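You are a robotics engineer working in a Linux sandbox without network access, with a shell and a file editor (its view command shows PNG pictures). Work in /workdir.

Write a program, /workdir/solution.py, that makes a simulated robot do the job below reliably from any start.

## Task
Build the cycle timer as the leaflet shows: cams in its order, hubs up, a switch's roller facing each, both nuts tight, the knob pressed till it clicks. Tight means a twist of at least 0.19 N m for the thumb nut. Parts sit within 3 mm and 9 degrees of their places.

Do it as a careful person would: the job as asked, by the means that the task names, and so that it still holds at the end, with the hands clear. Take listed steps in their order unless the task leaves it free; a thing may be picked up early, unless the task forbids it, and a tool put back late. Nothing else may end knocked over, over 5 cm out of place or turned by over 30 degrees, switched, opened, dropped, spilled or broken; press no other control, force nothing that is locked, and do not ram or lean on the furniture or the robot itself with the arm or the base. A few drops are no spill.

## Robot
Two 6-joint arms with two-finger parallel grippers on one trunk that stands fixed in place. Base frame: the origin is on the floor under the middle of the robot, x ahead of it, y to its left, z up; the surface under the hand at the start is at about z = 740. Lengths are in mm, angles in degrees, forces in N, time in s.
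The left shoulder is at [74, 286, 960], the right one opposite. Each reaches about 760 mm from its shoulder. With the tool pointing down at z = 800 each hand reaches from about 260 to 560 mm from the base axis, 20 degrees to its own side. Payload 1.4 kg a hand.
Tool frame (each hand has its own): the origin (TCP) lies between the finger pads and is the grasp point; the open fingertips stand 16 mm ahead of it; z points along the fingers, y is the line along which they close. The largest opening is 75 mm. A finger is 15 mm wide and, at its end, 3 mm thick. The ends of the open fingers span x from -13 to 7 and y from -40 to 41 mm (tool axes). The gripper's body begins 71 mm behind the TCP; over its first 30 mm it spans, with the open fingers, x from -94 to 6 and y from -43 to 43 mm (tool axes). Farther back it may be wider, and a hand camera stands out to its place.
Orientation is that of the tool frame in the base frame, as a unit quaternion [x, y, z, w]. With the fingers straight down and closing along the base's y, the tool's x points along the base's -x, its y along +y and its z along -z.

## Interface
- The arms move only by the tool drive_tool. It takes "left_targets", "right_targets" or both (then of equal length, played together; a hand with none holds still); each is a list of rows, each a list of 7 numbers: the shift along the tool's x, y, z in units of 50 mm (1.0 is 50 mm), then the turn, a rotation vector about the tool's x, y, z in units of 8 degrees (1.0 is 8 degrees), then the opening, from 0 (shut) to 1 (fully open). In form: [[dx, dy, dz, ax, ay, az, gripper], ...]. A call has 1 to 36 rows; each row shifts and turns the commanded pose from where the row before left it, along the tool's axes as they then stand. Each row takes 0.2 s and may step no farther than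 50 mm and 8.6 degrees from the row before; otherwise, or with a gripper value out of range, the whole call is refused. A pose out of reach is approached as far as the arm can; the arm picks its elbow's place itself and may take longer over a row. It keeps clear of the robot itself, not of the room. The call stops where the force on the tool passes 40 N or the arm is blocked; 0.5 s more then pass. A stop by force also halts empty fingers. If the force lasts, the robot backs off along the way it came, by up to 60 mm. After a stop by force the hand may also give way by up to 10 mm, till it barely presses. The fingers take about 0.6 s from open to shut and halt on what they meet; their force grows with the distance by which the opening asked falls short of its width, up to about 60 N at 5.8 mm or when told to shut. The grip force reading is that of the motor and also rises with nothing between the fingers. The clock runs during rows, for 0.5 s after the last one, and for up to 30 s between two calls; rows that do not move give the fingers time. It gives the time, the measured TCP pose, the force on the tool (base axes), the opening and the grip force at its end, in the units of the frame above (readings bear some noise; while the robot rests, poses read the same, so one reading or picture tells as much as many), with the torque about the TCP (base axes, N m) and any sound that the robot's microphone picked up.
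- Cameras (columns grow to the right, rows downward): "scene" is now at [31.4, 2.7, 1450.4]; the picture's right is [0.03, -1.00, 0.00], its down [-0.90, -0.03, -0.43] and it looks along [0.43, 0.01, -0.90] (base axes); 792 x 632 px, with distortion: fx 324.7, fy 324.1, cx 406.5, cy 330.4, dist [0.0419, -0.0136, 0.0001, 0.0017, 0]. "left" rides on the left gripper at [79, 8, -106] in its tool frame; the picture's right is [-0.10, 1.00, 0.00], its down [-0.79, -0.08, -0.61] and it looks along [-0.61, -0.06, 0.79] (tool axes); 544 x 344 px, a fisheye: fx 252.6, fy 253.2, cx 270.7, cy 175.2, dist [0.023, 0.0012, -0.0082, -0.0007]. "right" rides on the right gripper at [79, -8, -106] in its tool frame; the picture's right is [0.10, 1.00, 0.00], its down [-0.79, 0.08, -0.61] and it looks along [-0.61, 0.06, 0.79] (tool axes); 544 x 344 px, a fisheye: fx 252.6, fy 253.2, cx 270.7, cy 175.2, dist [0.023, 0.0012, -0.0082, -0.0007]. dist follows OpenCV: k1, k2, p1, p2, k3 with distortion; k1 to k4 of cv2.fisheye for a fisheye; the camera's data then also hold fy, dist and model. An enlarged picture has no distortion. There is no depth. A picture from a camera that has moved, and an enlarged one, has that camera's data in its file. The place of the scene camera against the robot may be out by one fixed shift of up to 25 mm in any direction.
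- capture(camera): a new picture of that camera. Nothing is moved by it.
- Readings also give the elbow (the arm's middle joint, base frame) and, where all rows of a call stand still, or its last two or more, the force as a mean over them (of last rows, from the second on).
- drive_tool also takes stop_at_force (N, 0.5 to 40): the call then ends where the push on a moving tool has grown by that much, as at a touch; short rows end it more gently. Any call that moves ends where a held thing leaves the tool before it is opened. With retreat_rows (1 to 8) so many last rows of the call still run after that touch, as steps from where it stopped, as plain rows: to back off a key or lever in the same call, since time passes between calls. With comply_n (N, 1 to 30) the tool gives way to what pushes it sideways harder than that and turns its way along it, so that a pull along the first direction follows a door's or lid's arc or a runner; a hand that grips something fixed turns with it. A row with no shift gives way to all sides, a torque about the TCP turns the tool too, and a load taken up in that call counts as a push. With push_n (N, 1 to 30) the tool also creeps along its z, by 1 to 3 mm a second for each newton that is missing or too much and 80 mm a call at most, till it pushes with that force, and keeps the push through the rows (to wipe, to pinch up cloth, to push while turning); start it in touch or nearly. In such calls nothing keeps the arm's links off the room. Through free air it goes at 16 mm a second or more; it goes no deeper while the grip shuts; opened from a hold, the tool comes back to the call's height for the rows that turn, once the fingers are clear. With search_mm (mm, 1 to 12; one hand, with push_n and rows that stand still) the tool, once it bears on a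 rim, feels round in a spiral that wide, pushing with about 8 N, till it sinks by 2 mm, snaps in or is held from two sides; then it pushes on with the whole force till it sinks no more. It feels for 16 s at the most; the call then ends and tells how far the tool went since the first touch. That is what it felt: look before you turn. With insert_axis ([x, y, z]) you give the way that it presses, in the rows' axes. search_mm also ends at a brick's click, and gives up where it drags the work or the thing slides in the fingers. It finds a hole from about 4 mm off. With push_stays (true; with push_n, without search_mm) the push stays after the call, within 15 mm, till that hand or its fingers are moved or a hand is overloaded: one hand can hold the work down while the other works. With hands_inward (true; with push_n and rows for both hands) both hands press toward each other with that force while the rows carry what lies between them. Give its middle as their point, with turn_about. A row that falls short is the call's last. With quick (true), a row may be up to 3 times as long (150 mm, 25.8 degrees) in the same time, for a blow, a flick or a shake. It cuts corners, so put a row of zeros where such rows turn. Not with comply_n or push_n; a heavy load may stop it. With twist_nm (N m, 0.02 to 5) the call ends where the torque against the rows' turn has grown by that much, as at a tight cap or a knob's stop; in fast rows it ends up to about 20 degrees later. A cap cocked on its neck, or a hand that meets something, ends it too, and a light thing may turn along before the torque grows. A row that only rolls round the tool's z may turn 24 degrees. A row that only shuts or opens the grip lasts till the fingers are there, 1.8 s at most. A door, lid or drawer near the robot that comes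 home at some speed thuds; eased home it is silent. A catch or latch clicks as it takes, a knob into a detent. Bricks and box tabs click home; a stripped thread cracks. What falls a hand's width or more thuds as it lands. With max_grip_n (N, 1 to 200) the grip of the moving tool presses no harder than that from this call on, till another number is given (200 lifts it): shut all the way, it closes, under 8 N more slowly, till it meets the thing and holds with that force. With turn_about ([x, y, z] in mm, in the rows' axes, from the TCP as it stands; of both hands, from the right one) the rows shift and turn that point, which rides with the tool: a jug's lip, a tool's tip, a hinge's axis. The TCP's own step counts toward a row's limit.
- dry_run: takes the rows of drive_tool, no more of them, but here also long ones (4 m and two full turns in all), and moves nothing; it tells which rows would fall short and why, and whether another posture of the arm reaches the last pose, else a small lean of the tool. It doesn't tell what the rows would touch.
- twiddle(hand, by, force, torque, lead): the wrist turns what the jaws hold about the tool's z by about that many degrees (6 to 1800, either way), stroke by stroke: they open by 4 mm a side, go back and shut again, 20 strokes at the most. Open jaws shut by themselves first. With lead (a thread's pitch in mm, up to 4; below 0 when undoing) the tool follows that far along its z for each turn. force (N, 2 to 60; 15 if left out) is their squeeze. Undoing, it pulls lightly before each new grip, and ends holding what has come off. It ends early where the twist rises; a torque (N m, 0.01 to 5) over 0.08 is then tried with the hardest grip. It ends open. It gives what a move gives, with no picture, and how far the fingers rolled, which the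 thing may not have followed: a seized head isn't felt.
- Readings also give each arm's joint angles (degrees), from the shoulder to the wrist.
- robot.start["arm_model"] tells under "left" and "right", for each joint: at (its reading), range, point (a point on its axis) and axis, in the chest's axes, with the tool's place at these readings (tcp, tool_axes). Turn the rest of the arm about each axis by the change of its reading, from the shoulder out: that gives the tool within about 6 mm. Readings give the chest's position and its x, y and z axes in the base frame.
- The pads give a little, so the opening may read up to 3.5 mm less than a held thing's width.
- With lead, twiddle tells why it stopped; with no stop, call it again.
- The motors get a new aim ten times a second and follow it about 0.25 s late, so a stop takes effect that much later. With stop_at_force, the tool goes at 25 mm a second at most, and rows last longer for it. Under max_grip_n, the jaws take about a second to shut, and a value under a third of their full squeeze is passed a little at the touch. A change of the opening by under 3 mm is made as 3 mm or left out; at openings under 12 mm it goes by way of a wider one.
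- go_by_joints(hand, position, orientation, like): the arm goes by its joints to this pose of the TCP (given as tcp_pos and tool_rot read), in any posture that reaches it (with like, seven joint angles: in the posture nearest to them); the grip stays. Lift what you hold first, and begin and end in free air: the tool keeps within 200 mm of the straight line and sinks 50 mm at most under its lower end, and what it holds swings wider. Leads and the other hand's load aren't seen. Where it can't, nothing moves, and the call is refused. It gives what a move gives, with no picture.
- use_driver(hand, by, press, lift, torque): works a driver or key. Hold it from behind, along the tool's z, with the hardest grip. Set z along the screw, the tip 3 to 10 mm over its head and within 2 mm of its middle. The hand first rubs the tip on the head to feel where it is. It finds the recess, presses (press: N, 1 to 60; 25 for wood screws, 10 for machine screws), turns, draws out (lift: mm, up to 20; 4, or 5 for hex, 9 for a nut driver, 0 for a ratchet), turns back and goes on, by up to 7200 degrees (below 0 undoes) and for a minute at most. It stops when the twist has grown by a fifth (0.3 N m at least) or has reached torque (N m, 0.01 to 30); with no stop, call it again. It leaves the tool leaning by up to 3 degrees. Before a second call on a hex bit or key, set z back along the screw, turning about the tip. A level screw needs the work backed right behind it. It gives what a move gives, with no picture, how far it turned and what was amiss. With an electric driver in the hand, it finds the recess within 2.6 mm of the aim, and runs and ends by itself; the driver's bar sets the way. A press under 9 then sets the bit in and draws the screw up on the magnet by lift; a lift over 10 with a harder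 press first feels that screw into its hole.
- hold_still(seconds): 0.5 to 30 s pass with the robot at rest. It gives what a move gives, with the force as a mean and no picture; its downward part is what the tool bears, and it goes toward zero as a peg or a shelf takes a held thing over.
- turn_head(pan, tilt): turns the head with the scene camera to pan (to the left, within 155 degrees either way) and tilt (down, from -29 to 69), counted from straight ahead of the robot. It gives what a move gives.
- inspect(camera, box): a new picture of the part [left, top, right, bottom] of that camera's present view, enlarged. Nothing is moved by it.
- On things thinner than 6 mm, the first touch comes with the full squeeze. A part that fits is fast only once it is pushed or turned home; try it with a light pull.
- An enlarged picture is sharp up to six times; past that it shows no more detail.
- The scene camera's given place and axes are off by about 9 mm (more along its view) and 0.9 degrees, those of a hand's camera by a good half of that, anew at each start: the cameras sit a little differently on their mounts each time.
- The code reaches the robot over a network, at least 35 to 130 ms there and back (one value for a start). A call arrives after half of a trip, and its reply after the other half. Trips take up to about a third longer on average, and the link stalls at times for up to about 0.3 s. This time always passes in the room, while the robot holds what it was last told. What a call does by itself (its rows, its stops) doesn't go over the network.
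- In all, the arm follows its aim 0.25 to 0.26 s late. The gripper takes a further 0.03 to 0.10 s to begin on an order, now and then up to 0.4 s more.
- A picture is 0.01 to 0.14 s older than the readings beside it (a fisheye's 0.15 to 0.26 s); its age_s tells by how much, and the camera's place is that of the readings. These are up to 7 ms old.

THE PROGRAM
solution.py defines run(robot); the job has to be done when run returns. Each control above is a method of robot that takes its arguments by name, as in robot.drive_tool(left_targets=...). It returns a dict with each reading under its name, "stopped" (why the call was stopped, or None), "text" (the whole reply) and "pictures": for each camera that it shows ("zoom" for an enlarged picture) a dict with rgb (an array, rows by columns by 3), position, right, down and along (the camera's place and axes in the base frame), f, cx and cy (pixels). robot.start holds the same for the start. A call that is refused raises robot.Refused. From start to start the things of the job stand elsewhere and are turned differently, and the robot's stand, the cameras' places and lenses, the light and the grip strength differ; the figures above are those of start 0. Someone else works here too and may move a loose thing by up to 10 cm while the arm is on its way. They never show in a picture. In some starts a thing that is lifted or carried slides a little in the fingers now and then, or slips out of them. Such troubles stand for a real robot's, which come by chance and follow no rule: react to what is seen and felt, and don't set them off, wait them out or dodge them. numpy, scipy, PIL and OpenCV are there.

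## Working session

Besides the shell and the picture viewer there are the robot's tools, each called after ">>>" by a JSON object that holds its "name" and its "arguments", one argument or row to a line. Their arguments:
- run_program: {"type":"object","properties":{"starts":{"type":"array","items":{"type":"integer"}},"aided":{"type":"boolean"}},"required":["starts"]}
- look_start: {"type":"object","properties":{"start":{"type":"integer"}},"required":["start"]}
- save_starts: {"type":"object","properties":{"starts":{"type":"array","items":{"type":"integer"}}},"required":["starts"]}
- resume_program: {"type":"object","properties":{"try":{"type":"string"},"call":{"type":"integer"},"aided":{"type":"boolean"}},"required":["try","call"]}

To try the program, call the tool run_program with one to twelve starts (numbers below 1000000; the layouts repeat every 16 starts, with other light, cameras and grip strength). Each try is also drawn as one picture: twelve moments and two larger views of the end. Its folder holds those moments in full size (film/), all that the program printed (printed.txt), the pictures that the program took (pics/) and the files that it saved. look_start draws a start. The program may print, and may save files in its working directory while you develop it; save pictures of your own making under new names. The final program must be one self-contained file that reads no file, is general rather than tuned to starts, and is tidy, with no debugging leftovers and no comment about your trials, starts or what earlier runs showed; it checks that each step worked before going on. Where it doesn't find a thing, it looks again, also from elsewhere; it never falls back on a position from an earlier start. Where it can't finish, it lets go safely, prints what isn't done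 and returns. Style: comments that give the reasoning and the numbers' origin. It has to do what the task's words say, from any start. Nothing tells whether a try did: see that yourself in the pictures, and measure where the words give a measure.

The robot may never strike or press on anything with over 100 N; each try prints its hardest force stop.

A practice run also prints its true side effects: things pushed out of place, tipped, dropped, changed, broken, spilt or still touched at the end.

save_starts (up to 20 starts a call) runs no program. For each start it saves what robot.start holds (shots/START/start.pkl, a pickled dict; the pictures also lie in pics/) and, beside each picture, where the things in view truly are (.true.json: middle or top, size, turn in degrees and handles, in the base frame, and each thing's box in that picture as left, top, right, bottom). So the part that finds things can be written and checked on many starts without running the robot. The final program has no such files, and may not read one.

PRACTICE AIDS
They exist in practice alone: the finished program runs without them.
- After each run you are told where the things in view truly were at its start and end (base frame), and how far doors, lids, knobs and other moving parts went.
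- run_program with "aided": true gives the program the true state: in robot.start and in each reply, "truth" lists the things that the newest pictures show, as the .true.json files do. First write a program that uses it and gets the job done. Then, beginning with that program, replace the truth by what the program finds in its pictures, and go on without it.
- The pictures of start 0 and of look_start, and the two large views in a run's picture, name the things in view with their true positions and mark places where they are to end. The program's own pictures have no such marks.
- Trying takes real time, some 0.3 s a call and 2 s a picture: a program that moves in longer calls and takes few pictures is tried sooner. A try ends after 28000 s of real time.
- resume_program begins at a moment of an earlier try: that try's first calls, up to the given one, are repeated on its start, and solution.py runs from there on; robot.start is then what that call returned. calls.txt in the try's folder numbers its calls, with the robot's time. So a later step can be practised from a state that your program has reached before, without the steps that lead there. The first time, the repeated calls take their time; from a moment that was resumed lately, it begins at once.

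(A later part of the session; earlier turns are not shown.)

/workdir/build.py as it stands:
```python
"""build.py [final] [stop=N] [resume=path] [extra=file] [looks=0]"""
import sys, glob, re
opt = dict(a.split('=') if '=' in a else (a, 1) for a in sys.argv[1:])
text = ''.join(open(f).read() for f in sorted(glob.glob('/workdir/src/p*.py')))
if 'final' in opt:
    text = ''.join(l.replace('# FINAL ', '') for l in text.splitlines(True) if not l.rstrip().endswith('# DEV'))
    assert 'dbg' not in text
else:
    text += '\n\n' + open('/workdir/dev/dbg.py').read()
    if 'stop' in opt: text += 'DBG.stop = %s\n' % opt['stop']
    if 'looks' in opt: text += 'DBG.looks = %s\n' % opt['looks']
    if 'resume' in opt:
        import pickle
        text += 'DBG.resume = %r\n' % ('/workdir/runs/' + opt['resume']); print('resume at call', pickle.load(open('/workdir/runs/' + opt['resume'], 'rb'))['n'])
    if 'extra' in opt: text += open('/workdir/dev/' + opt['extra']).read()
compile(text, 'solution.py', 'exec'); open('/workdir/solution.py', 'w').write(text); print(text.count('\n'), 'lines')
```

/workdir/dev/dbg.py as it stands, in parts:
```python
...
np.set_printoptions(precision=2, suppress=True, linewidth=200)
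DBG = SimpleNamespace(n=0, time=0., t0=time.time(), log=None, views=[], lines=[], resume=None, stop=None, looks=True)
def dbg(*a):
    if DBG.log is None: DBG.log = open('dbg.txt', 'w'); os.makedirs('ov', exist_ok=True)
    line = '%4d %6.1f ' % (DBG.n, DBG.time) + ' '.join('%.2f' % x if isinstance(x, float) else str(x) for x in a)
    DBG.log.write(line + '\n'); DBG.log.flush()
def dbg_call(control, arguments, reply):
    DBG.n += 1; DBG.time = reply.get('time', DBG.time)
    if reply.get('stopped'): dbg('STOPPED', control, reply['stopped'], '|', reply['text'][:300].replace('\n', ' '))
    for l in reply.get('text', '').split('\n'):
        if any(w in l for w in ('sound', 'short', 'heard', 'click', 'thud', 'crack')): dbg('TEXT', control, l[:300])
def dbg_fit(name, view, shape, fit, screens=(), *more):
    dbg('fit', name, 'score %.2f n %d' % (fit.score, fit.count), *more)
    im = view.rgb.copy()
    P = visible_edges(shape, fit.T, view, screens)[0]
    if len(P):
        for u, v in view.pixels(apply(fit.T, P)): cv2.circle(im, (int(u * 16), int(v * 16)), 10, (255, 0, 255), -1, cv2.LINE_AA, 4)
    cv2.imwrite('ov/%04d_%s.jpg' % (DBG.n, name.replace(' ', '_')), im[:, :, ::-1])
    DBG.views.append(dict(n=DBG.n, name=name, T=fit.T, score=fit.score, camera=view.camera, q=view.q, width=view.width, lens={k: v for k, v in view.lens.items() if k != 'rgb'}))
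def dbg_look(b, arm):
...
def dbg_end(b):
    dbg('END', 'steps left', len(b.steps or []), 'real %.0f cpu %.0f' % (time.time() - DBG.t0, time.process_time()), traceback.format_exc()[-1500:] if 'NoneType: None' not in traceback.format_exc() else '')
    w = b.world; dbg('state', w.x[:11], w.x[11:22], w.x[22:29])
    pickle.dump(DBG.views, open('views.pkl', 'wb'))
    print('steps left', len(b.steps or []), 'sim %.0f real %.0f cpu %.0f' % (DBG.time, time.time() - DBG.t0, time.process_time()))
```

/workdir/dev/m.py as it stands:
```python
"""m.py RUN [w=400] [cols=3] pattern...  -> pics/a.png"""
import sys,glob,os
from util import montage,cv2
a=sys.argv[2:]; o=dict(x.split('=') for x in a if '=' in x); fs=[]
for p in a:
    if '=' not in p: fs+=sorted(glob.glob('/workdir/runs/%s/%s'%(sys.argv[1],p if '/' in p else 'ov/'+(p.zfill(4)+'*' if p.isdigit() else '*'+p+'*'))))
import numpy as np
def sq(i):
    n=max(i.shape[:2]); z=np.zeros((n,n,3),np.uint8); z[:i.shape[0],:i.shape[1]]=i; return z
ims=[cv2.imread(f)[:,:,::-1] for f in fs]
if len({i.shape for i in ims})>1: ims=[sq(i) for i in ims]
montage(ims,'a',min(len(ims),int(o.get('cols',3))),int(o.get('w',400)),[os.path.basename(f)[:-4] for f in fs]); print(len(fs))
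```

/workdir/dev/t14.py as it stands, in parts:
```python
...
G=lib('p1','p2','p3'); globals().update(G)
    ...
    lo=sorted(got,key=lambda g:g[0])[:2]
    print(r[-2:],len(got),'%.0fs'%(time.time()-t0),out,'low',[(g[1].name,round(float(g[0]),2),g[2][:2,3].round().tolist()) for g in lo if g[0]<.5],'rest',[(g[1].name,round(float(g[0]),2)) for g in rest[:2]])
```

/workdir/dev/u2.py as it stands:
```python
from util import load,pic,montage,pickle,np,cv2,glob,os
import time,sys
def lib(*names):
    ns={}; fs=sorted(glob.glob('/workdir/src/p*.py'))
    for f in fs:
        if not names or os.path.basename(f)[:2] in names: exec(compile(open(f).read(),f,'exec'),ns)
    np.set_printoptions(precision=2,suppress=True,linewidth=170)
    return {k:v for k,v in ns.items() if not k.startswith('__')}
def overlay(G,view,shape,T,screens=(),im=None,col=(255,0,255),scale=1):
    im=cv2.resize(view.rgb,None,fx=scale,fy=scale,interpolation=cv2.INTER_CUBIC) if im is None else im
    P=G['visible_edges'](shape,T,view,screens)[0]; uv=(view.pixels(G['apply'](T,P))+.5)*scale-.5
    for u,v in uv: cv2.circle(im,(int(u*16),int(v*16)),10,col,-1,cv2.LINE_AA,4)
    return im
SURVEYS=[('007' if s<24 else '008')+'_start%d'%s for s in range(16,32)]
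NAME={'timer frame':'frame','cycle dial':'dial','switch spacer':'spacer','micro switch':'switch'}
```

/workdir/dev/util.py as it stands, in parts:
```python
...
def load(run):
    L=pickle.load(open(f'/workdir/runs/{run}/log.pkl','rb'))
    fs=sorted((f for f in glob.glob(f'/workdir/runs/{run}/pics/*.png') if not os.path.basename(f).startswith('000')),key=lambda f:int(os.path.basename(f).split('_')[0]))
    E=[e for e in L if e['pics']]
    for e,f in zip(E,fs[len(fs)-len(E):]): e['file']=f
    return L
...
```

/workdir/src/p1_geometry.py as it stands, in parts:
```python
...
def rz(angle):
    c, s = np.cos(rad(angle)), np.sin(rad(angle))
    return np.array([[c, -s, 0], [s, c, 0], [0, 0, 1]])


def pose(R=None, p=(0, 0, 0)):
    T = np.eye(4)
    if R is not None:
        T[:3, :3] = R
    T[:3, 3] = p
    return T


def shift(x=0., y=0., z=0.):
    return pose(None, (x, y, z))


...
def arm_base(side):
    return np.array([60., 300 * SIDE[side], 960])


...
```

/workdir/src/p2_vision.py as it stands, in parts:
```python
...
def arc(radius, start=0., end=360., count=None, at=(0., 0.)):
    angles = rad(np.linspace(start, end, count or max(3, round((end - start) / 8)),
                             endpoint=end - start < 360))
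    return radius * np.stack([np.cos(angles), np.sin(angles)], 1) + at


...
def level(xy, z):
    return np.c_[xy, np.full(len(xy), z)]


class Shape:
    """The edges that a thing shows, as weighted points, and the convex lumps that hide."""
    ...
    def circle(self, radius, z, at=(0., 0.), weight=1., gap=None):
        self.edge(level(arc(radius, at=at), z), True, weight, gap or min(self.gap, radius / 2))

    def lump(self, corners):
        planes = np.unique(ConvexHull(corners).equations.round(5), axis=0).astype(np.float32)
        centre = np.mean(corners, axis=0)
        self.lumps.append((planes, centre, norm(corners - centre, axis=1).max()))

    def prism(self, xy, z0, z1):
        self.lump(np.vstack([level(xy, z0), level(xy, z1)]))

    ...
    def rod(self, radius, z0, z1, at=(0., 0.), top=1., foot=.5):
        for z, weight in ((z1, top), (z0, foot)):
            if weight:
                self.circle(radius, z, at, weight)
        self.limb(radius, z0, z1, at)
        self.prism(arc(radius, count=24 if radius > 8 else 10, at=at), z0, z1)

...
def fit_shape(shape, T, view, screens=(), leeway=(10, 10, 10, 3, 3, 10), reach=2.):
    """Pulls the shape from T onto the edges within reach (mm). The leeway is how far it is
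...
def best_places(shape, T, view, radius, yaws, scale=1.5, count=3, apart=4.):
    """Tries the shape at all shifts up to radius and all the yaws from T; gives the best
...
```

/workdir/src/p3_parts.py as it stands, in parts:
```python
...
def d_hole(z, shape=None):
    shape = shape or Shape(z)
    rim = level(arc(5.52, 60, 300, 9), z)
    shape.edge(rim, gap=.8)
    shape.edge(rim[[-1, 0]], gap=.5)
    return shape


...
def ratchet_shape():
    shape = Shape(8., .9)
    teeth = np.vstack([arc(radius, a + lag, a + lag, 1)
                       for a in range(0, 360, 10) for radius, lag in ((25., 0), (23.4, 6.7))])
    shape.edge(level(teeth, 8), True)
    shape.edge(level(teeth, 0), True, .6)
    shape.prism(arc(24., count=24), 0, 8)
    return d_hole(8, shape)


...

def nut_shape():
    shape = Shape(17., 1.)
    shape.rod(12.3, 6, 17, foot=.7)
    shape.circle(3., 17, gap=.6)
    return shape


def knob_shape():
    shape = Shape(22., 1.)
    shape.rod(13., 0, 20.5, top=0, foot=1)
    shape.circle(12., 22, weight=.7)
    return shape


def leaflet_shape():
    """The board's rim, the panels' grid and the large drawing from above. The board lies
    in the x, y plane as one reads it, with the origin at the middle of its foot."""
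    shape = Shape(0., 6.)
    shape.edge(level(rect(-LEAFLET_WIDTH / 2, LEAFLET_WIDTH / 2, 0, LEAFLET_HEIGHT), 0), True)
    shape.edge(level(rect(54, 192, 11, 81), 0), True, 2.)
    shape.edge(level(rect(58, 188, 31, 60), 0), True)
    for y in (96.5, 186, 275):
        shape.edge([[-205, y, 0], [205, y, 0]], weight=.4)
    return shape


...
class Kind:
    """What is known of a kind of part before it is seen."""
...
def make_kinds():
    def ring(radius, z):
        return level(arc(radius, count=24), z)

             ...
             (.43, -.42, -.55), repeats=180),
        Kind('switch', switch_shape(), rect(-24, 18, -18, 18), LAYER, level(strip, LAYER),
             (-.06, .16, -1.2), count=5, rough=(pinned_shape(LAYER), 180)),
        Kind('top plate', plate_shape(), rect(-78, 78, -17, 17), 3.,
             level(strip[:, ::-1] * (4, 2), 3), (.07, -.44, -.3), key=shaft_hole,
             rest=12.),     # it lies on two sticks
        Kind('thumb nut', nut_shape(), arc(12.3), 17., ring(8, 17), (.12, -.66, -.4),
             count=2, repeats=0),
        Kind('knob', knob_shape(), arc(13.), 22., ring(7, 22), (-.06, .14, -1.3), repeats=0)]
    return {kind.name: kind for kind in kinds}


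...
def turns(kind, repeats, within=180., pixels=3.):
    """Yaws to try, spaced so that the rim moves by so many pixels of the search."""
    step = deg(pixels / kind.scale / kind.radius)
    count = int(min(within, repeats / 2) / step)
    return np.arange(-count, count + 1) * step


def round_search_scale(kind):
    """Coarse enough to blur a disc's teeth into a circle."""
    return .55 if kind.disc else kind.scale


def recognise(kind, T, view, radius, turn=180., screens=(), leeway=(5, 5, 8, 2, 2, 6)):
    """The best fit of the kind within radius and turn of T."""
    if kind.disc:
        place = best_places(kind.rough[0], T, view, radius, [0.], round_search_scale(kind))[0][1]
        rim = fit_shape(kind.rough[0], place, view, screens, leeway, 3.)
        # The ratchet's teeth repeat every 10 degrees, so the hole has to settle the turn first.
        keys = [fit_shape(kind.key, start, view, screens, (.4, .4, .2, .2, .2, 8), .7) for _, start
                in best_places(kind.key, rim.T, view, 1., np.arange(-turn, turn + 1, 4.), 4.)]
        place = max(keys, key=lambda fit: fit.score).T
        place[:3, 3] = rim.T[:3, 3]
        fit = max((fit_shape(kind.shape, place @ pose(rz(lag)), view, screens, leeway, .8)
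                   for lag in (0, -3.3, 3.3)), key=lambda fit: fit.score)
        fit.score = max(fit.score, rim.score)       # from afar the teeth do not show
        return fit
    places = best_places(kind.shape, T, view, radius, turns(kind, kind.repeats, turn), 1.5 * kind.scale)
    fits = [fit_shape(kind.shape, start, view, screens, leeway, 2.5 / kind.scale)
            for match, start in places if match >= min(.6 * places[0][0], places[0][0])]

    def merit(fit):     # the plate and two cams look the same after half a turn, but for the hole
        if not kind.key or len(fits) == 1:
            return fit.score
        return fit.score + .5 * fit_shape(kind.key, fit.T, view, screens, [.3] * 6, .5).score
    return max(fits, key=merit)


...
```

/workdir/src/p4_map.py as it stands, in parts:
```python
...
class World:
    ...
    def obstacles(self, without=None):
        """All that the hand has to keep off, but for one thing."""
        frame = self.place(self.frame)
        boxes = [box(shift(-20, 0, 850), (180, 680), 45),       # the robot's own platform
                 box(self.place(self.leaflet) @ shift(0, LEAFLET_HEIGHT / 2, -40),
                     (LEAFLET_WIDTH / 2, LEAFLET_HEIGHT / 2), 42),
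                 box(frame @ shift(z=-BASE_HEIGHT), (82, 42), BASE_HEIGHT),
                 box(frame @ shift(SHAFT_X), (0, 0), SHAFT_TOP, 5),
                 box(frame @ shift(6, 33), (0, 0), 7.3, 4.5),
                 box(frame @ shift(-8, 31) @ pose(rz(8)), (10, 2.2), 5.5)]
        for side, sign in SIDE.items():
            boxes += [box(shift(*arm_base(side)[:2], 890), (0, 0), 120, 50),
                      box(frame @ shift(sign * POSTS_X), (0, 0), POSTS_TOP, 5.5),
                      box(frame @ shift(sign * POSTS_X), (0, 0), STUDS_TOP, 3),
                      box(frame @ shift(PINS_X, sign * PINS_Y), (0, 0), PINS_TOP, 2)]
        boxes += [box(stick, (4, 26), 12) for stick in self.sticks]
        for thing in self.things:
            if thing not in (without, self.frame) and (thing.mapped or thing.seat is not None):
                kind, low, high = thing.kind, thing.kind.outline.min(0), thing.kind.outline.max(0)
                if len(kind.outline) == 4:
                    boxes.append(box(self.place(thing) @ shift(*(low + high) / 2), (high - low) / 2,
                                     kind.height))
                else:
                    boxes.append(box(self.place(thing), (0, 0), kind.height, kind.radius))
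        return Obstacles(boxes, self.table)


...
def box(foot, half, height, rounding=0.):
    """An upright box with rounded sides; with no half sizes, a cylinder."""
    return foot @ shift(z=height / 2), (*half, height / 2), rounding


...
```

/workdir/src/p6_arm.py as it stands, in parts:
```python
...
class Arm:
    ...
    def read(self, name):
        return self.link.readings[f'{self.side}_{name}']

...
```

View /workdir/pics/a.png

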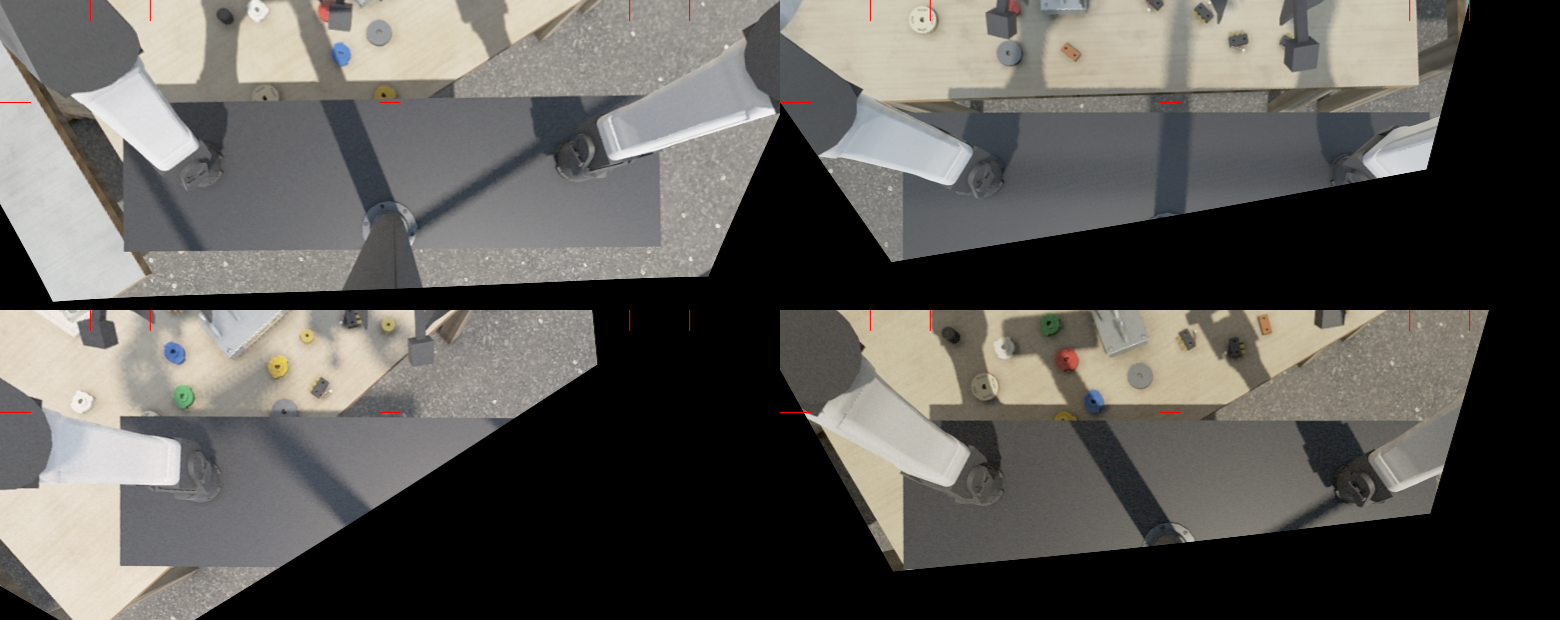

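```bash
cd /workdir && python3 - <<'E'
p='/workdir/src/p3_parts.py'; s=open(p).read()
old=s[s.index("def nut_shape():"):s.index("def leaflet_shape():")]
s=s.replace(old,'''def nut_shape():
    shape = Shape(17., .8)
    shape.rod(12.32, 7, 17, foot=.8)
    shape.rod(6.9, 0, 7, top=0)
    shape.circle(3.24, 17, gap=.5)
    return shape


def knob_shape():
    shape = Shape(20.4, .8)
    shape.rod(12.66, 0, 18.4, top=.6, foot=1)
    shape.circle(10.86, 20.4, weight=.4)
    shape.lump(np.vstack([level(arc(12.66, count=24), 18.4), level(arc(10.86, count=24), 20.4)]))
    return shape


''')
s=s.replace("Kind('knob', knob_shape(), arc(13.), 22., ring(7, 22)","Kind('knob', knob_shape(), arc(12.7), 20.4, ring(7, 20.4)")
s=s.replace("""    shape.prism(arc(24., count=24), 0, 8)
    return d_hole(8, shape)
""","""    shape.prism(arc(24., count=24), 0, 8)
    return d_hole(8, shape)
""")
old=s[s.index("    if kind.disc:\n        place = best_places"):s.index("    places = best_places(kind.shape, T, view, radius, turns(")]
s=s.replace(old,'''    if kind.disc:
        return recognise_disc(kind, T, view, radius, turn, screens, leeway)
''')
s=s.replace('''def recognise(kind, T,''','''def recognise_disc(kind, T, view, radius, turn, screens, leeway):
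    """The rim gives a disc's place and the hole its turn. From afar the ratchet's rim is a
    plain circle; close up its teeth, which repeat every 10 degrees, fix it better."""
    plain = kind.rough[0]
    rims = [fit_shape(plain, place, view, screens, leeway, 3.)
            for _, place in best_places(plain, T, view, radius, [0.], round_search_scale(kind), 2)]
    rims += [fit_shape(kind.shape, place, view, screens, leeway, 1.5)
             for _, place in best_places(kind.shape, T, view, radius, np.arange(-4, 5, 2.), 1.5, 1)]
    rim = max(rims, key=lambda fit: fit.score)
    keys = [fit_shape(kind.key, start, view, screens, (.4, .4, .2, .2, .2, 8), .7) for _, start
            in best_places(kind.key, rim.T, view, 1., np.arange(-turn, turn + 1, 4.), 4.)]
    place = max(keys, key=lambda fit: fit.score).T
    place[:3, 3] = rim.T[:3, 3]
    fit = max((fit_shape(kind.shape, place @ pose(rz(lag)), view, screens, leeway, .8)
               for lag in (0, -3.3, 3.3)), key=lambda fit: fit.score)
    fit.score = max(fit.score, rim.score)
    return fit


def recognise(kind, T,''')
open(p,'w').write(s)
p='/workdir/src/p4_map.py'; s=open(p).read()
s=s.replace("box(shift(-20, 0, 850), (180, 680), 45), ","box(shift(35, 0, 790), (126, 451), 66),  ")
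s=s.replace("box(shift(*arm_base(side)[:2], 890), (0, 0), 120, 50)","box(shift(*arm_base(side)[:2], 850), (0, 0), 160, 55)")
open(p,'w').write(s)
p='/workdir/dev/dbg.py'; s=open(p).read()
s=s.replace("    DBG.n += 1; DBG.time","    DBG.k += bool(reply.get('pictures')); DBG.n += 1; DBG.time").replace("n=0, time=0.","n=0, k=0, time=0.").replace("dict(n=DBG.n, name=name, T=fit.T","dict(n=DBG.n, k=DBG.k, name=name, T=fit.T")
s=s.replace("    pickle.dump(DBG.views,","    pickle.dump(DBG.views + [DBG.k],")
open(p,'w').write(s)
E
cat >> dev/u2.py <<'E'
def views(run):
    """records of a run, each with its picture"""
    V=pickle.load(open(f'/workdir/runs/{run}/views.pkl','rb')); K=V.pop()
    fs=sorted((f for f in glob.glob(f'/workdir/runs/{run}/pics/*.png')),key=lambda f:int(os.path.basename(f).split('_')[0]))[-K:]
    for e in V:
        if 'k' in e: e['file']=fs[e['k']-1]
    return V
def view_of(G,e): return G['View']({**e['lens'],'rgb':cv2.imread(e['file'])[:,:,::-1].copy()},e['camera'],e['q'],e['width'])
E
cd dev; sed -i "s/print(r\[-2:\],len(got),/print(r[-2:],len(got),[round(float(g[0]),2) for g in got if g[1].name in ('knob','thumb nut')],/" t14.py; export OMP_NUM_THREADS=1; (python3 t14.py 0 > o0 2>&1 & python3 t14.py 1 > o1 2>&1; wait); cat o0 o1 | cut -c1-230
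```

```text
0.82 bgyrw 16 18 [0.76, 0.73, 0.68] 28s ['yaw dial -11'] low [('dial', 0.3, [167.0, 219.0])] rest [('top plate', 0.36), ('knob', 0.25)]
0.81 bgyrw 18 18 [0.79, 0.75, 0.71] 30s [] low [('frame', 0.5, [522.0, 162.0])] rest [('frame', 0.21)]
0.80 bgyrw 20 18 [0.67, 0.67, 0.59] 28s ['yaw ratchet wheel 166'] low [('frame', 0.41, [508.0, 182.0]), ('yellow cam', 0.44, [624.0, 375.0])] rest [('thumb nut', 0.46), ('thumb nut', 0.45)]
0.79 bgyrw 22 18 [0.7, 0.68, 0.68] 29s [] low [] rest [('top plate', 0.29), ('top plate', 0.26)]
0.83 bgyrw 24 17 [0.85, 0.76] 27s [] low [] rest [('top plate', 0.2)]
0.78 bgyrw 26 18 [0.66, 0.63, 0.57] 27s [] low [('ratchet wheel', 0.39, [546.0, 434.0]), ('frame', 0.41, [508.0, 151.0])] rest []
0.81 bgyrw 28 18 [0.79, 0.69, 0.65] 28s [] low [] rest [('thumb nut', 0.44), ('top plate', 0.42)]
0.82 bgyrw 30 17 [0.87, 0.74, 0.74] 23s ['MISS yellow cam [182.0, 202.0]'] low [] rest []
0.80 bgyrw 17 18 [0.87, 0.8, 0.74] 30s [] low [] rest [('top plate', 0.22)]
0.79 bgyrw 19 18 [0.82, 0.77, 0.73] 27s [] low [('frame', 0.48, [406.0, 175.0])] rest []
0.80 bgyrw 21 17 [0.78, 0.76, 0.68] 27s ['MISS switch [389.0, -191.0]'] low [] rest [('spacer', 0.2), ('spacer', 0.19)]
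0.82 bgyrw 23 18 [0.85, 0.83, 0.72] 26s [] low [] rest []
0.80 bgyrw 25 18 [0.81, 0.73, 0.21] 26s ['MISS thumb nut [231.0, 74.0]'] low [('thumb nut', 0.21, [424.0, -154.0])] rest [('frame', 0.25), ('frame', 0.24)]
0.81 bgyrw 27 14 [0.79, 0.75] 25s ['MISS ratchet wheel [195.0, 192.0]', 'MISS white cam [210.0, 581.0]', 'MISS dial [169.0, 451.0]'] low [] rest [('top plate', 0.38), ('top plate', 0.27)]
0.78 bgyrw 29 18 [0.76, 0.73, 0.45] 27s [] low [('thumb nut', 0.45, [179.0, 62.0])] rest []
0.77 bgyrw 31 18 [0.78, 0.74, 0.72] 27s [] low [] rest [('top plate', 0.41), ('top plate', 0.41)]
```

```bash
cd /workdir && python3 build.py stop=13 looks=0
```

```text
1992 lines
```

>>> {"name": "run_program", "arguments": {
  "starts": [1,3,6,12]
}}

```text
start 1: the program ran to its end; ended at 301 s after 168 calls; force stops 0; side effects: none; picture: runs/014_start1/film.png
truly, at the start (base frame, mm): timer frame middle [456.0, 196.0, 799.0], turned -179.0 degrees; ratchet wheel middle [299.0, 306.0, 744.0], turned -43.0 degrees; switch spacer middle [302.0, 186.0, 744.0], turned -39.0 degrees; blue cam middle [530.0, 443.0, 745.0], turned -15.0 degrees; micro switch middle [465.0, -183.0, 745.0], turned -3.0 degrees; green cam middle [507.0, 31.0, 745.0], turned -60.0 degrees; micro switch middle [315.0, -242.0, 745.0], turned -28.0 degrees; yellow cam middle [429.0, 405.0, 745.0], turned -96.0 degrees; micro switch middle [322.0, -143.0, 745.0], turned 10.0 degrees; red cam middle [384.0, 308.0, 745.0], turned 65.0 degrees; micro switch middle [381.0, -77.0, 745.0], turned 134.0 degrees; white cam middle [539.0, 322.0, 745.0], turned 51.0 degrees; micro switch middle [401.0, 25.0, 745.0], turned -44.0 degrees; top plate middle [588.0, -55.0, 753.0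], turned -82.0 degrees; cycle dial middle [363.0, 473.0, 744.0], turned -91.0 degrees; thumb nut middle [606.0, 77.0, 748.0], turned -70.0 degrees
truly, at the end (base frame, mm): timer frame middle [456.0, 196.0, 799.0], turned -178.0 degrees; ratchet wheel middle [476.0, 197.0, 774.0], turned -178.0 degrees; switch spacer middle [429.0, 195.0, 774.0], turned -178.0 degrees; blue cam middle [476.0, 197.0, 783.0], turned -177.0 degrees; micro switch middle [465.0, -183.0, 745.0], turned -3.0 degrees; green cam middle [476.0, 197.0, 794.0], turned -177.0 degrees; micro switch middle [315.0, -242.0, 745.0], turned -28.0 degrees; yellow cam middle [429.0, 405.0, 745.0], turned -96.0 degrees; micro switch middle [432.0, 195.0, 794.0], turned -179.0 degrees; red cam middle [384.0, 308.0, 745.0], turned 65.0 degrees; micro switch middle [432.0, 196.0, 783.0], turned -177.0 degrees; white cam middle [539.0, 322.0, 745.0], turned 51.0 degrees; micro switch middle [405.0, 11.0, 745.0], turned -53.0 degrees; top plate middle [588.0, -55.0, 753.0], turned -82.0 degrees; cycle dial middle [363.0, 473.0, 744.0], turned -91.0 degrees; thumb nut middle [606.0, 77.0, 748.0], turned -70.0 degrees
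Not done: the switch is not seen in the fingers
steps left 11 sim 301 real 531 cpu 45

start 3: the program ran to its end; ended at 191 s after 100 calls; force stops 0; side effects: timer spacer is still touched; picture: runs/014_start3/film.png
truly, at the start (base frame, mm): timer frame middle [429.0, 178.0, 799.0], turned -68.0 degrees; ratchet wheel middle [277.0, 286.0, 744.0], turned -37.0 degrees; switch spacer middle [278.0, 184.0, 744.0], turned -61.0 degrees; blue cam middle [550.0, 257.0, 745.0], turned -129.0 degrees; micro switch middle [563.0, -141.0, 745.0], turned 6.0 degrees; green cam middle [548.0, 400.0, 745.0], turned 6.0 degrees; micro switch middle [503.0, -60.0, 745.0], turned -82.0 degrees; yellow cam middle [317.0, 370.0, 745.0], turned -89.0 degrees; micro switch middle [537.0, 177.0, 745.0], turned 54.0 degrees; red cam middle [404.0, 323.0, 745.0], turned 35.0 degrees; micro switch middle [312.0, -141.0, 745.0], turned 178.0 degrees; white cam middle [523.0, 479.0, 745.0], turned 77.0 degrees; micro switch middle [433.0, -117.0, 745.0], turned -43.0 degrees; top plate middle [587.0, 32.0, 753.0], turned -108.0 degrees; cycle dial middle [344.0, 559.0, 744.0], turned -99.0 degrees; thumb nut middle [330.0, -45.0, 748.0], turned -175.0 degrees
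truly, at the end (base frame, mm): timer frame middle [429.0, 178.0, 799.0], turned -68.0 degrees; ratchet wheel middle [277.0, 286.0, 744.0], turned -37.0 degrees; switch spacer middle [438.0, 157.0, 838.0], turned -69.0 degrees; blue cam middle [550.0, 257.0, 745.0], turned -129.0 degrees; micro switch middle [563.0, -141.0, 745.0], turned 6.0 degrees; green cam middle [548.0, 400.0, 745.0], turned 6.0 degrees; micro switch middle [503.0, -60.0, 745.0], turned -82.0 degrees; yellow cam middle [317.0, 370.0, 745.0], turned -89.0 degrees; micro switch middle [537.0, 177.0, 745.0], turned 54.0 degrees; red cam middle [404.0, 323.0, 745.0], turned 35.0 degrees; micro switch middle [312.0, -141.0, 745.0], turned 178.0 degrees; white cam middle [523.0, 479.0, 745.0], turned 77.0 degrees; micro switch middle [433.0, -117.0, 745.0], turned -43.0 degrees; top plate middle [587.0, 32.0, 753.0], turned -108.0 degrees; cycle dial middle [344.0, 559.0, 744.0], turned -99.0 degrees; thumb nut middle [330.0, -45.0, 748.0], turned -175.0 degrees
Not done: the spacer did not go on
steps left 17 sim 191 real 297 cpu 42

start 6: the program ran to its end; ended at 358 s after 205 calls; force stops 0; side effects: timer switch is still touched; picture: runs/014_start6/film.png
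truly, at the start (base frame, mm): timer frame middle [377.0, 137.0, 799.0], turned -85.0 degrees; ratchet wheel middle [430.0, 297.0, 744.0], turned 82.0 degrees; switch spacer middle [575.0, -140.0, 744.0], turned -37.0 degrees; blue cam middle [387.0, 424.0, 745.0], turned -51.0 degrees; micro switch middle [403.0, -12.0, 745.0], turned -61.0 degrees; green cam middle [280.0, 158.0, 745.0], turned 47.0 degrees; micro switch middle [312.0, -131.0, 745.0], turned 58.0 degrees; yellow cam middle [281.0, 249.0, 745.0], turned -86.0 degrees; micro switch middle [322.0, -42.0, 745.0], turned -160.0 degrees; red cam middle [536.0, 157.0, 745.0], turned 137.0 degrees; micro switch middle [236.0, -105.0, 745.0], turned -74.0 degrees; white cam middle [472.0, 386.0, 745.0], turned -68.0 degrees; micro switch middle [365.0, -266.0, 745.0], turned 45.0 degrees; top plate middle [479.0, -39.0, 753.0], turned -81.0 degrees; cycle dial middle [357.0, 516.0, 744.0], turned -128.0 degrees; thumb nut middle [472.0, 135.0, 748.0], turned -97.0 degrees
truly, at the end (base frame, mm): timer frame middle [377.0, 137.0, 799.0], turned -85.0 degrees; ratchet wheel middle [376.0, 157.0, 774.0], turned -85.0 degrees; switch spacer middle [380.0, 110.0, 774.0], turned 95.0 degrees; blue cam middle [376.0, 157.0, 783.0], turned -85.0 degrees; micro switch middle [403.0, -12.0, 745.0], turned -61.0 degrees; green cam middle [375.0, 157.0, 794.0], turned -85.0 degrees; micro switch middle [379.0, 115.0, 839.0], turned -86.0 degrees; yellow cam middle [281.0, 249.0, 745.0], turned -86.0 degrees; micro switch middle [379.0, 112.0, 783.0], turned -85.0 degrees; red cam middle [536.0, 157.0, 745.0], turned 137.0 degrees; micro switch middle [379.0, 113.0, 794.0], turned -86.0 degrees; white cam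 middle [472.0, 386.0, 745.0], turned -68.0 degrees; micro switch middle [365.0, -266.0, 745.0], turned 45.0 degrees; top plate middle [479.0, -39.0, 753.0], turned -81.0 degrees; cycle dial middle [357.0, 516.0, 744.0], turned -128.0 degrees; thumb nut middle [472.0, 135.0, 748.0], turned -97.0 degrees
Not done: the switch did not go on
steps left 11 sim 358 real 626 cpu 50

start 12: the program ran to its end; ended at 216 s after 121 calls; force stops 0; side effects: timer switch is still touched; picture: runs/014_start12/film.png
truly, at the start (base frame, mm): timer frame middle [497.0, 97.0, 799.0], turned -85.0 degrees; ratchet wheel middle [352.0, 121.0, 744.0], turned -46.0 degrees; switch spacer middle [580.0, -14.0, 744.0], turned -117.0 degrees; blue cam middle [612.0, 354.0, 745.0], turned 12.0 degrees; micro switch middle [454.0, -291.0, 745.0], turned 151.0 degrees; green cam middle [603.0, 229.0, 745.0], turned -162.0 degrees; micro switch middle [402.0, -178.0, 745.0], turned -35.0 degrees; yellow cam middle [324.0, 270.0, 745.0], turned -95.0 degrees; micro switch middle [365.0, -278.0, 745.0], turned -24.0 degrees; red cam middle [605.0, 107.0, 745.0], turned 89.0 degrees; micro switch middle [359.0, -37.0, 745.0], turned -11.0 degrees; white cam middle [517.0, 356.0, 745.0], turned -117.0 degrees; micro switch middle [432.0, -34.0, 745.0], turned 108.0 degrees; top plate middle [524.0, -163.0, 753.0], turned -87.0 degrees; cycle dial middle [361.0, 452.0, 744.0], turned -111.0 degrees; thumb nut middle [323.0, 22.0, 748.0], turned -76.0 degrees
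truly, at the end (base frame, mm): timer frame middle [497.0, 97.0, 799.0], turned -85.0 degrees; ratchet wheel middle [496.0, 117.0, 774.0], turned -85.0 degrees; switch spacer middle [500.0, 71.0, 774.0], turned 95.0 degrees; blue cam middle [612.0, 354.0, 745.0], turned 12.0 degrees; micro switch middle [454.0, -291.0, 745.0], turned 151.0 degrees; green cam middle [603.0, 229.0, 745.0], turned -162.0 degrees; micro switch middle [402.0, -178.0, 745.0], turned -35.0 degrees; yellow cam middle [324.0, 270.0, 745.0], turned -95.0 degrees; micro switch middle [365.0, -278.0, 745.0], turned -24.0 degrees; red cam middle [605.0, 107.0, 745.0], turned 89.0 degrees; micro switch middle [500.0, 74.0, 837.0], turned -85.0 degrees; white cam middle [517.0, 356.0, 745.0], turned -117.0 degrees; micro switch middle [432.0, -34.0, 745.0], turned 108.0 degrees; top plate middle [524.0, -163.0, 753.0], turned -87.0 degrees; cycle dial middle [361.0, 452.0, 744.0], turned -111.0 degrees; thumb nut middle [323.0, 22.0, 748.0], turned -76.0 degrees
Not done: the switch did not go on
steps left 15 sim 216 real 376 cpu 39
```

```bash
cd /workdir/runs && for s in 3 6 12; do echo == $s; grep "miss \|engaged\|STOP\|slid\|fit seat" 014_start$s/dbg.txt | cut -c1-130 | tail -$((s==6?22:12)); done; echo == 1;  grep -v "route\|learn" 014_start1/dbg.txt | tail -14 | cut -c1-150
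```

```text
== 3
  81  163.8 miss 2.97 [ 0.8   2.84 61.43  0.22 -0.27  0.43] height 5.6
  83  166.6 miss 0.66 [ 0.22 -0.62 61.42  0.12 -0.11  0.11] height 6.0
  84  168.5 engaged [ 0.08 -0.71 60.39 -0.23  0.12  0.2 ] depth 2.6 [0.6, -0.6, 2.8]
  87  172.2 miss 1.14 [-0.24 -1.11 61.43  0.36 -0.08 -0.06] height 5.3
  89  175.0 miss 0.58 [-0.44  0.22 61.42  0.14 -0.06  0.55] height 6.8
  90  176.8 engaged [-1.05  0.23 60.26 -0.09  0.27  0.54] depth 2.7 [-3.1, 0.9, 2.3]
  93  180.6 miss 1.31 [ 1.29  0.23 61.41  0.16 -0.12  0.03] height 7.0
  95  183.3 miss 0.73 [ 0.5  -0.49 61.42  0.52 -0.24  0.19] height 5.5
  96  185.2 engaged [ 0.48 -0.99 60.23  0.37 -0.08  0.09] depth 2.8 [-1.0, 0.6, 3.0]
  99  188.9 miss 0.44 [ 0.3   0.25 61.42 -0.08 -0.25  0.33] height 6.5
 100  190.7 engaged [-0.08 -0.08 60.19 -0.18  0.08  0.43] depth 2.8 [-2.8, 0.1, 2.1]
== 6
 144  260.2 miss 0.72 [-0.48  0.53 42.62 -0.17 -0.46  0.  ] height 5.6
 145  262.0 engaged [ 0.    0.04 41.67 -0.33 -0.42 -0.04] depth 2.3 [-1.0, 1.3, 4.9]
 148  265.7 miss 0.25 [-0.11 -0.2  42.65  0.2  -0.08  0.22] height 6.9
 149  267.5 engaged [-0.39 -0.84 41.54 -0.12  0.16  0.27] depth 2.5 [-3.5, 1.1, 4.3]
 152  271.2 miss 0.90 [ 0.84 -0.19 42.68 -0.    0.04 -0.18] height 7.9
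 154  274.0 miss 0.50 [ 0.18 -0.45 42.65  0.2   0.04  0.22] height 6.8
 155  275.8 engaged [ 1.12 -1.87 35.48 -0.54  0.23  0.04] depth 8.5 [-1.8, 0.0, 0.0]
 156  278.1 slid [ 0.92 -0.45 -0.76 -0.22 -0.13 -0.14] [0.0, -0.7, 1.6]
 159  281.2 fit seat switch score 0.84 n 184 [ 0.11 -0.02 -0.7   0.15  0.35 -0.63]
 172  306.0 miss 2.79 [-2.44  1.36 68.09  0.23  0.13  0.29] height 4.8
 174  308.8 miss 0.76 [-0.21  0.73 68.08 -0.06 -0.09  0.04] height 7.7
 175  310.6 engaged [-0.74 -0.77 59.99 -1.06  0.34  0.08] depth 9.6 [-0.2, 1.5, -0.2]
 176  313.8 slid [-0.7  -0.74  1.18 -0.18 -0.02  0.23] [-0.3, -0.8, 1.0]
 179  317.3 fit seat green cam score 0.77 n 268 [-0.07  0.03  0.81 -0.1   0.08  0.29]
 192  339.6 miss 0.68 [-0.59  0.18 31.55 -0.04 -0.45  0.33] height 5.0
 193  341.6 engaged [-1.16  0.6  30.75 -0.33 -0.09  0.37] depth 2.2 [-0.2, -0.8, 2.2]
 196  345.3 miss 0.49 [ 0.28  0.36 31.55  0.31 -0.33  0.24] height 5.4
 197  347.0 engaged [-0.3  -0.3  30.2  -0.1  -0.01  0.12] depth 2.8 [-2.8, 1.9, 3.0]
 200  350.7 miss 0.64 [ 0.31  0.53 31.56  0.56 -0.04  0.21] height 6.2
 201  352.5 engaged [-0.66 -0.24 30.22  0.1   0.38  0.26] depth 2.8 [-2.7, 1.3, 3.4]
 204  356.2 miss 0.36 [ 0.17 -0.27 31.57 -0.13 -0.1  -0.34] height 6.9
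 205  357.9 engaged [ 0.51 -1.22 30.31 -0.44 -0.01 -0.46] depth 2.7 [-1.3, 0.5, 4.1]
== 12
  88  168.7 slid [ 0.81 -0.67  8.67 -0.46  0.05 -0.08] [0.2, -0.1, 1.0]
  91  172.2 fit seat ratchet wheel score 0.68 n 179 [-0.23  0.09  0.28 -0.14 -0.33  0.  ]
 104  192.5 miss 2.06 [ 0.08  2.05 53.57  0.23 -0.41  0.56] height 4.5
 106  195.2 miss 2.16 [-1.37 -1.63 53.63  0.17  0.27  0.24] height 7.9
 108  198.0 miss 0.93 [ 0.17  0.91 53.61 -0.17 -0.31 -0.07] height 7.2
 109  199.8 engaged [ 0.96  2.07 53.62  0.13 -0.59 -0.04] depth 1.4 [-0.8, 0.3, 3.9]
 112  203.5 miss 0.32 [ 0.23  0.16 53.57  0.08  0.02 -0.19] height 3.6
 113  205.3 engaged [ 0.59 -0.94 50.41 -0.29 -0.01 -0.26] depth 4.6 [-2.7, 1.7, -0.6]
 116  209.0 miss 0.78 [ 0.56  0.5  53.64  0.04 -0.02 -0.22] height 8.5
 117  210.7 engaged [ 1.76  1.06 53.72  0.32 -0.39 -0.28] depth 1.3 [-3.3, 1.2, 1.8]
 120  214.4 miss 0.33 [-0.12  0.29 53.53  0.17 -0.13  0.21] height 1.2
 121  216.2 engaged [ 0.17 -0.26 51.37  0.06 -0.03  0.1 ] depth 3.6 [-3.1, 1.9, -0.1]
== 1
 155  278.0 fit measure frame score 0.80 n 611 misfit 0.00 spread [1.28 1.23 0.89 0.26 0.26 0.26]
 155  278.0 miss 0.68 [ 0.61  0.3  68.06 -0.25  0.05 -0.17] height 4.4
 156  279.9 engaged [ 0.83 -0.23 62.24 -0.58 -0.78 -0.16] depth 7.4 [-2.5, 0.7, 0.8]
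 157  282.8 slid [ 0.24 -1.32  9.91 -0.36  0.23  0.08] [1.3, -0.4, 0.3]
 160  286.2 fit measure frame score 0.83 n 707 misfit 0.00 spread [1.35 1.3  0.89 0.26 0.26 0.26]
 160  286.2 fit seat green cam score 0.73 n 254 [ 0.15  0.18  0.77  0.1  -0.    0.15]
 160  286.2 ==== STEP 6 switch  real 516 cpu 44
 160  286.2 plan switch left cost 11.5 0 (0, 0) [401.64  18.71] [460.  60.]
 162  291.7 fit measure switch score 0.69 n 275 misfit 0.25 spread [1.5  1.57 0.94 0.26 0.26 0.68]
 165  297.5 pick off [-0.22 -0.24 -1.79  0.14 -0.29  0.16]
 166  299.3 grip 35.60 36.00 28.50
 168  300.7 fit load switch score 0.24 n 236 [-8.24  4.11 -0.54 -0.97  0.39 -2.95]
 168  300.7 END steps left 11 real 531 cpu 45 
 168  300.7 state [ 0.04 -1.45  0.93 -0.59 -1.32  3.38  1.3  -0.96 -0.9   0.25  0.02] [0. 0. 0. 0. 0. 0. 0. 0. 0. 0. 0.] [  3.94 -14.31   3.71  -0.23 
```

```bash
cd /workdir && cp runs/014_start1/ov/0168* runs/014_start1/ov/0162* runs/014_start3/ov/ && cp runs/014_start6/ov/0204* runs/014_start3/ov/ && python3 dev/m.py 014_start3 162 168 99 204 cols=3 w=520
```

```text
6
```

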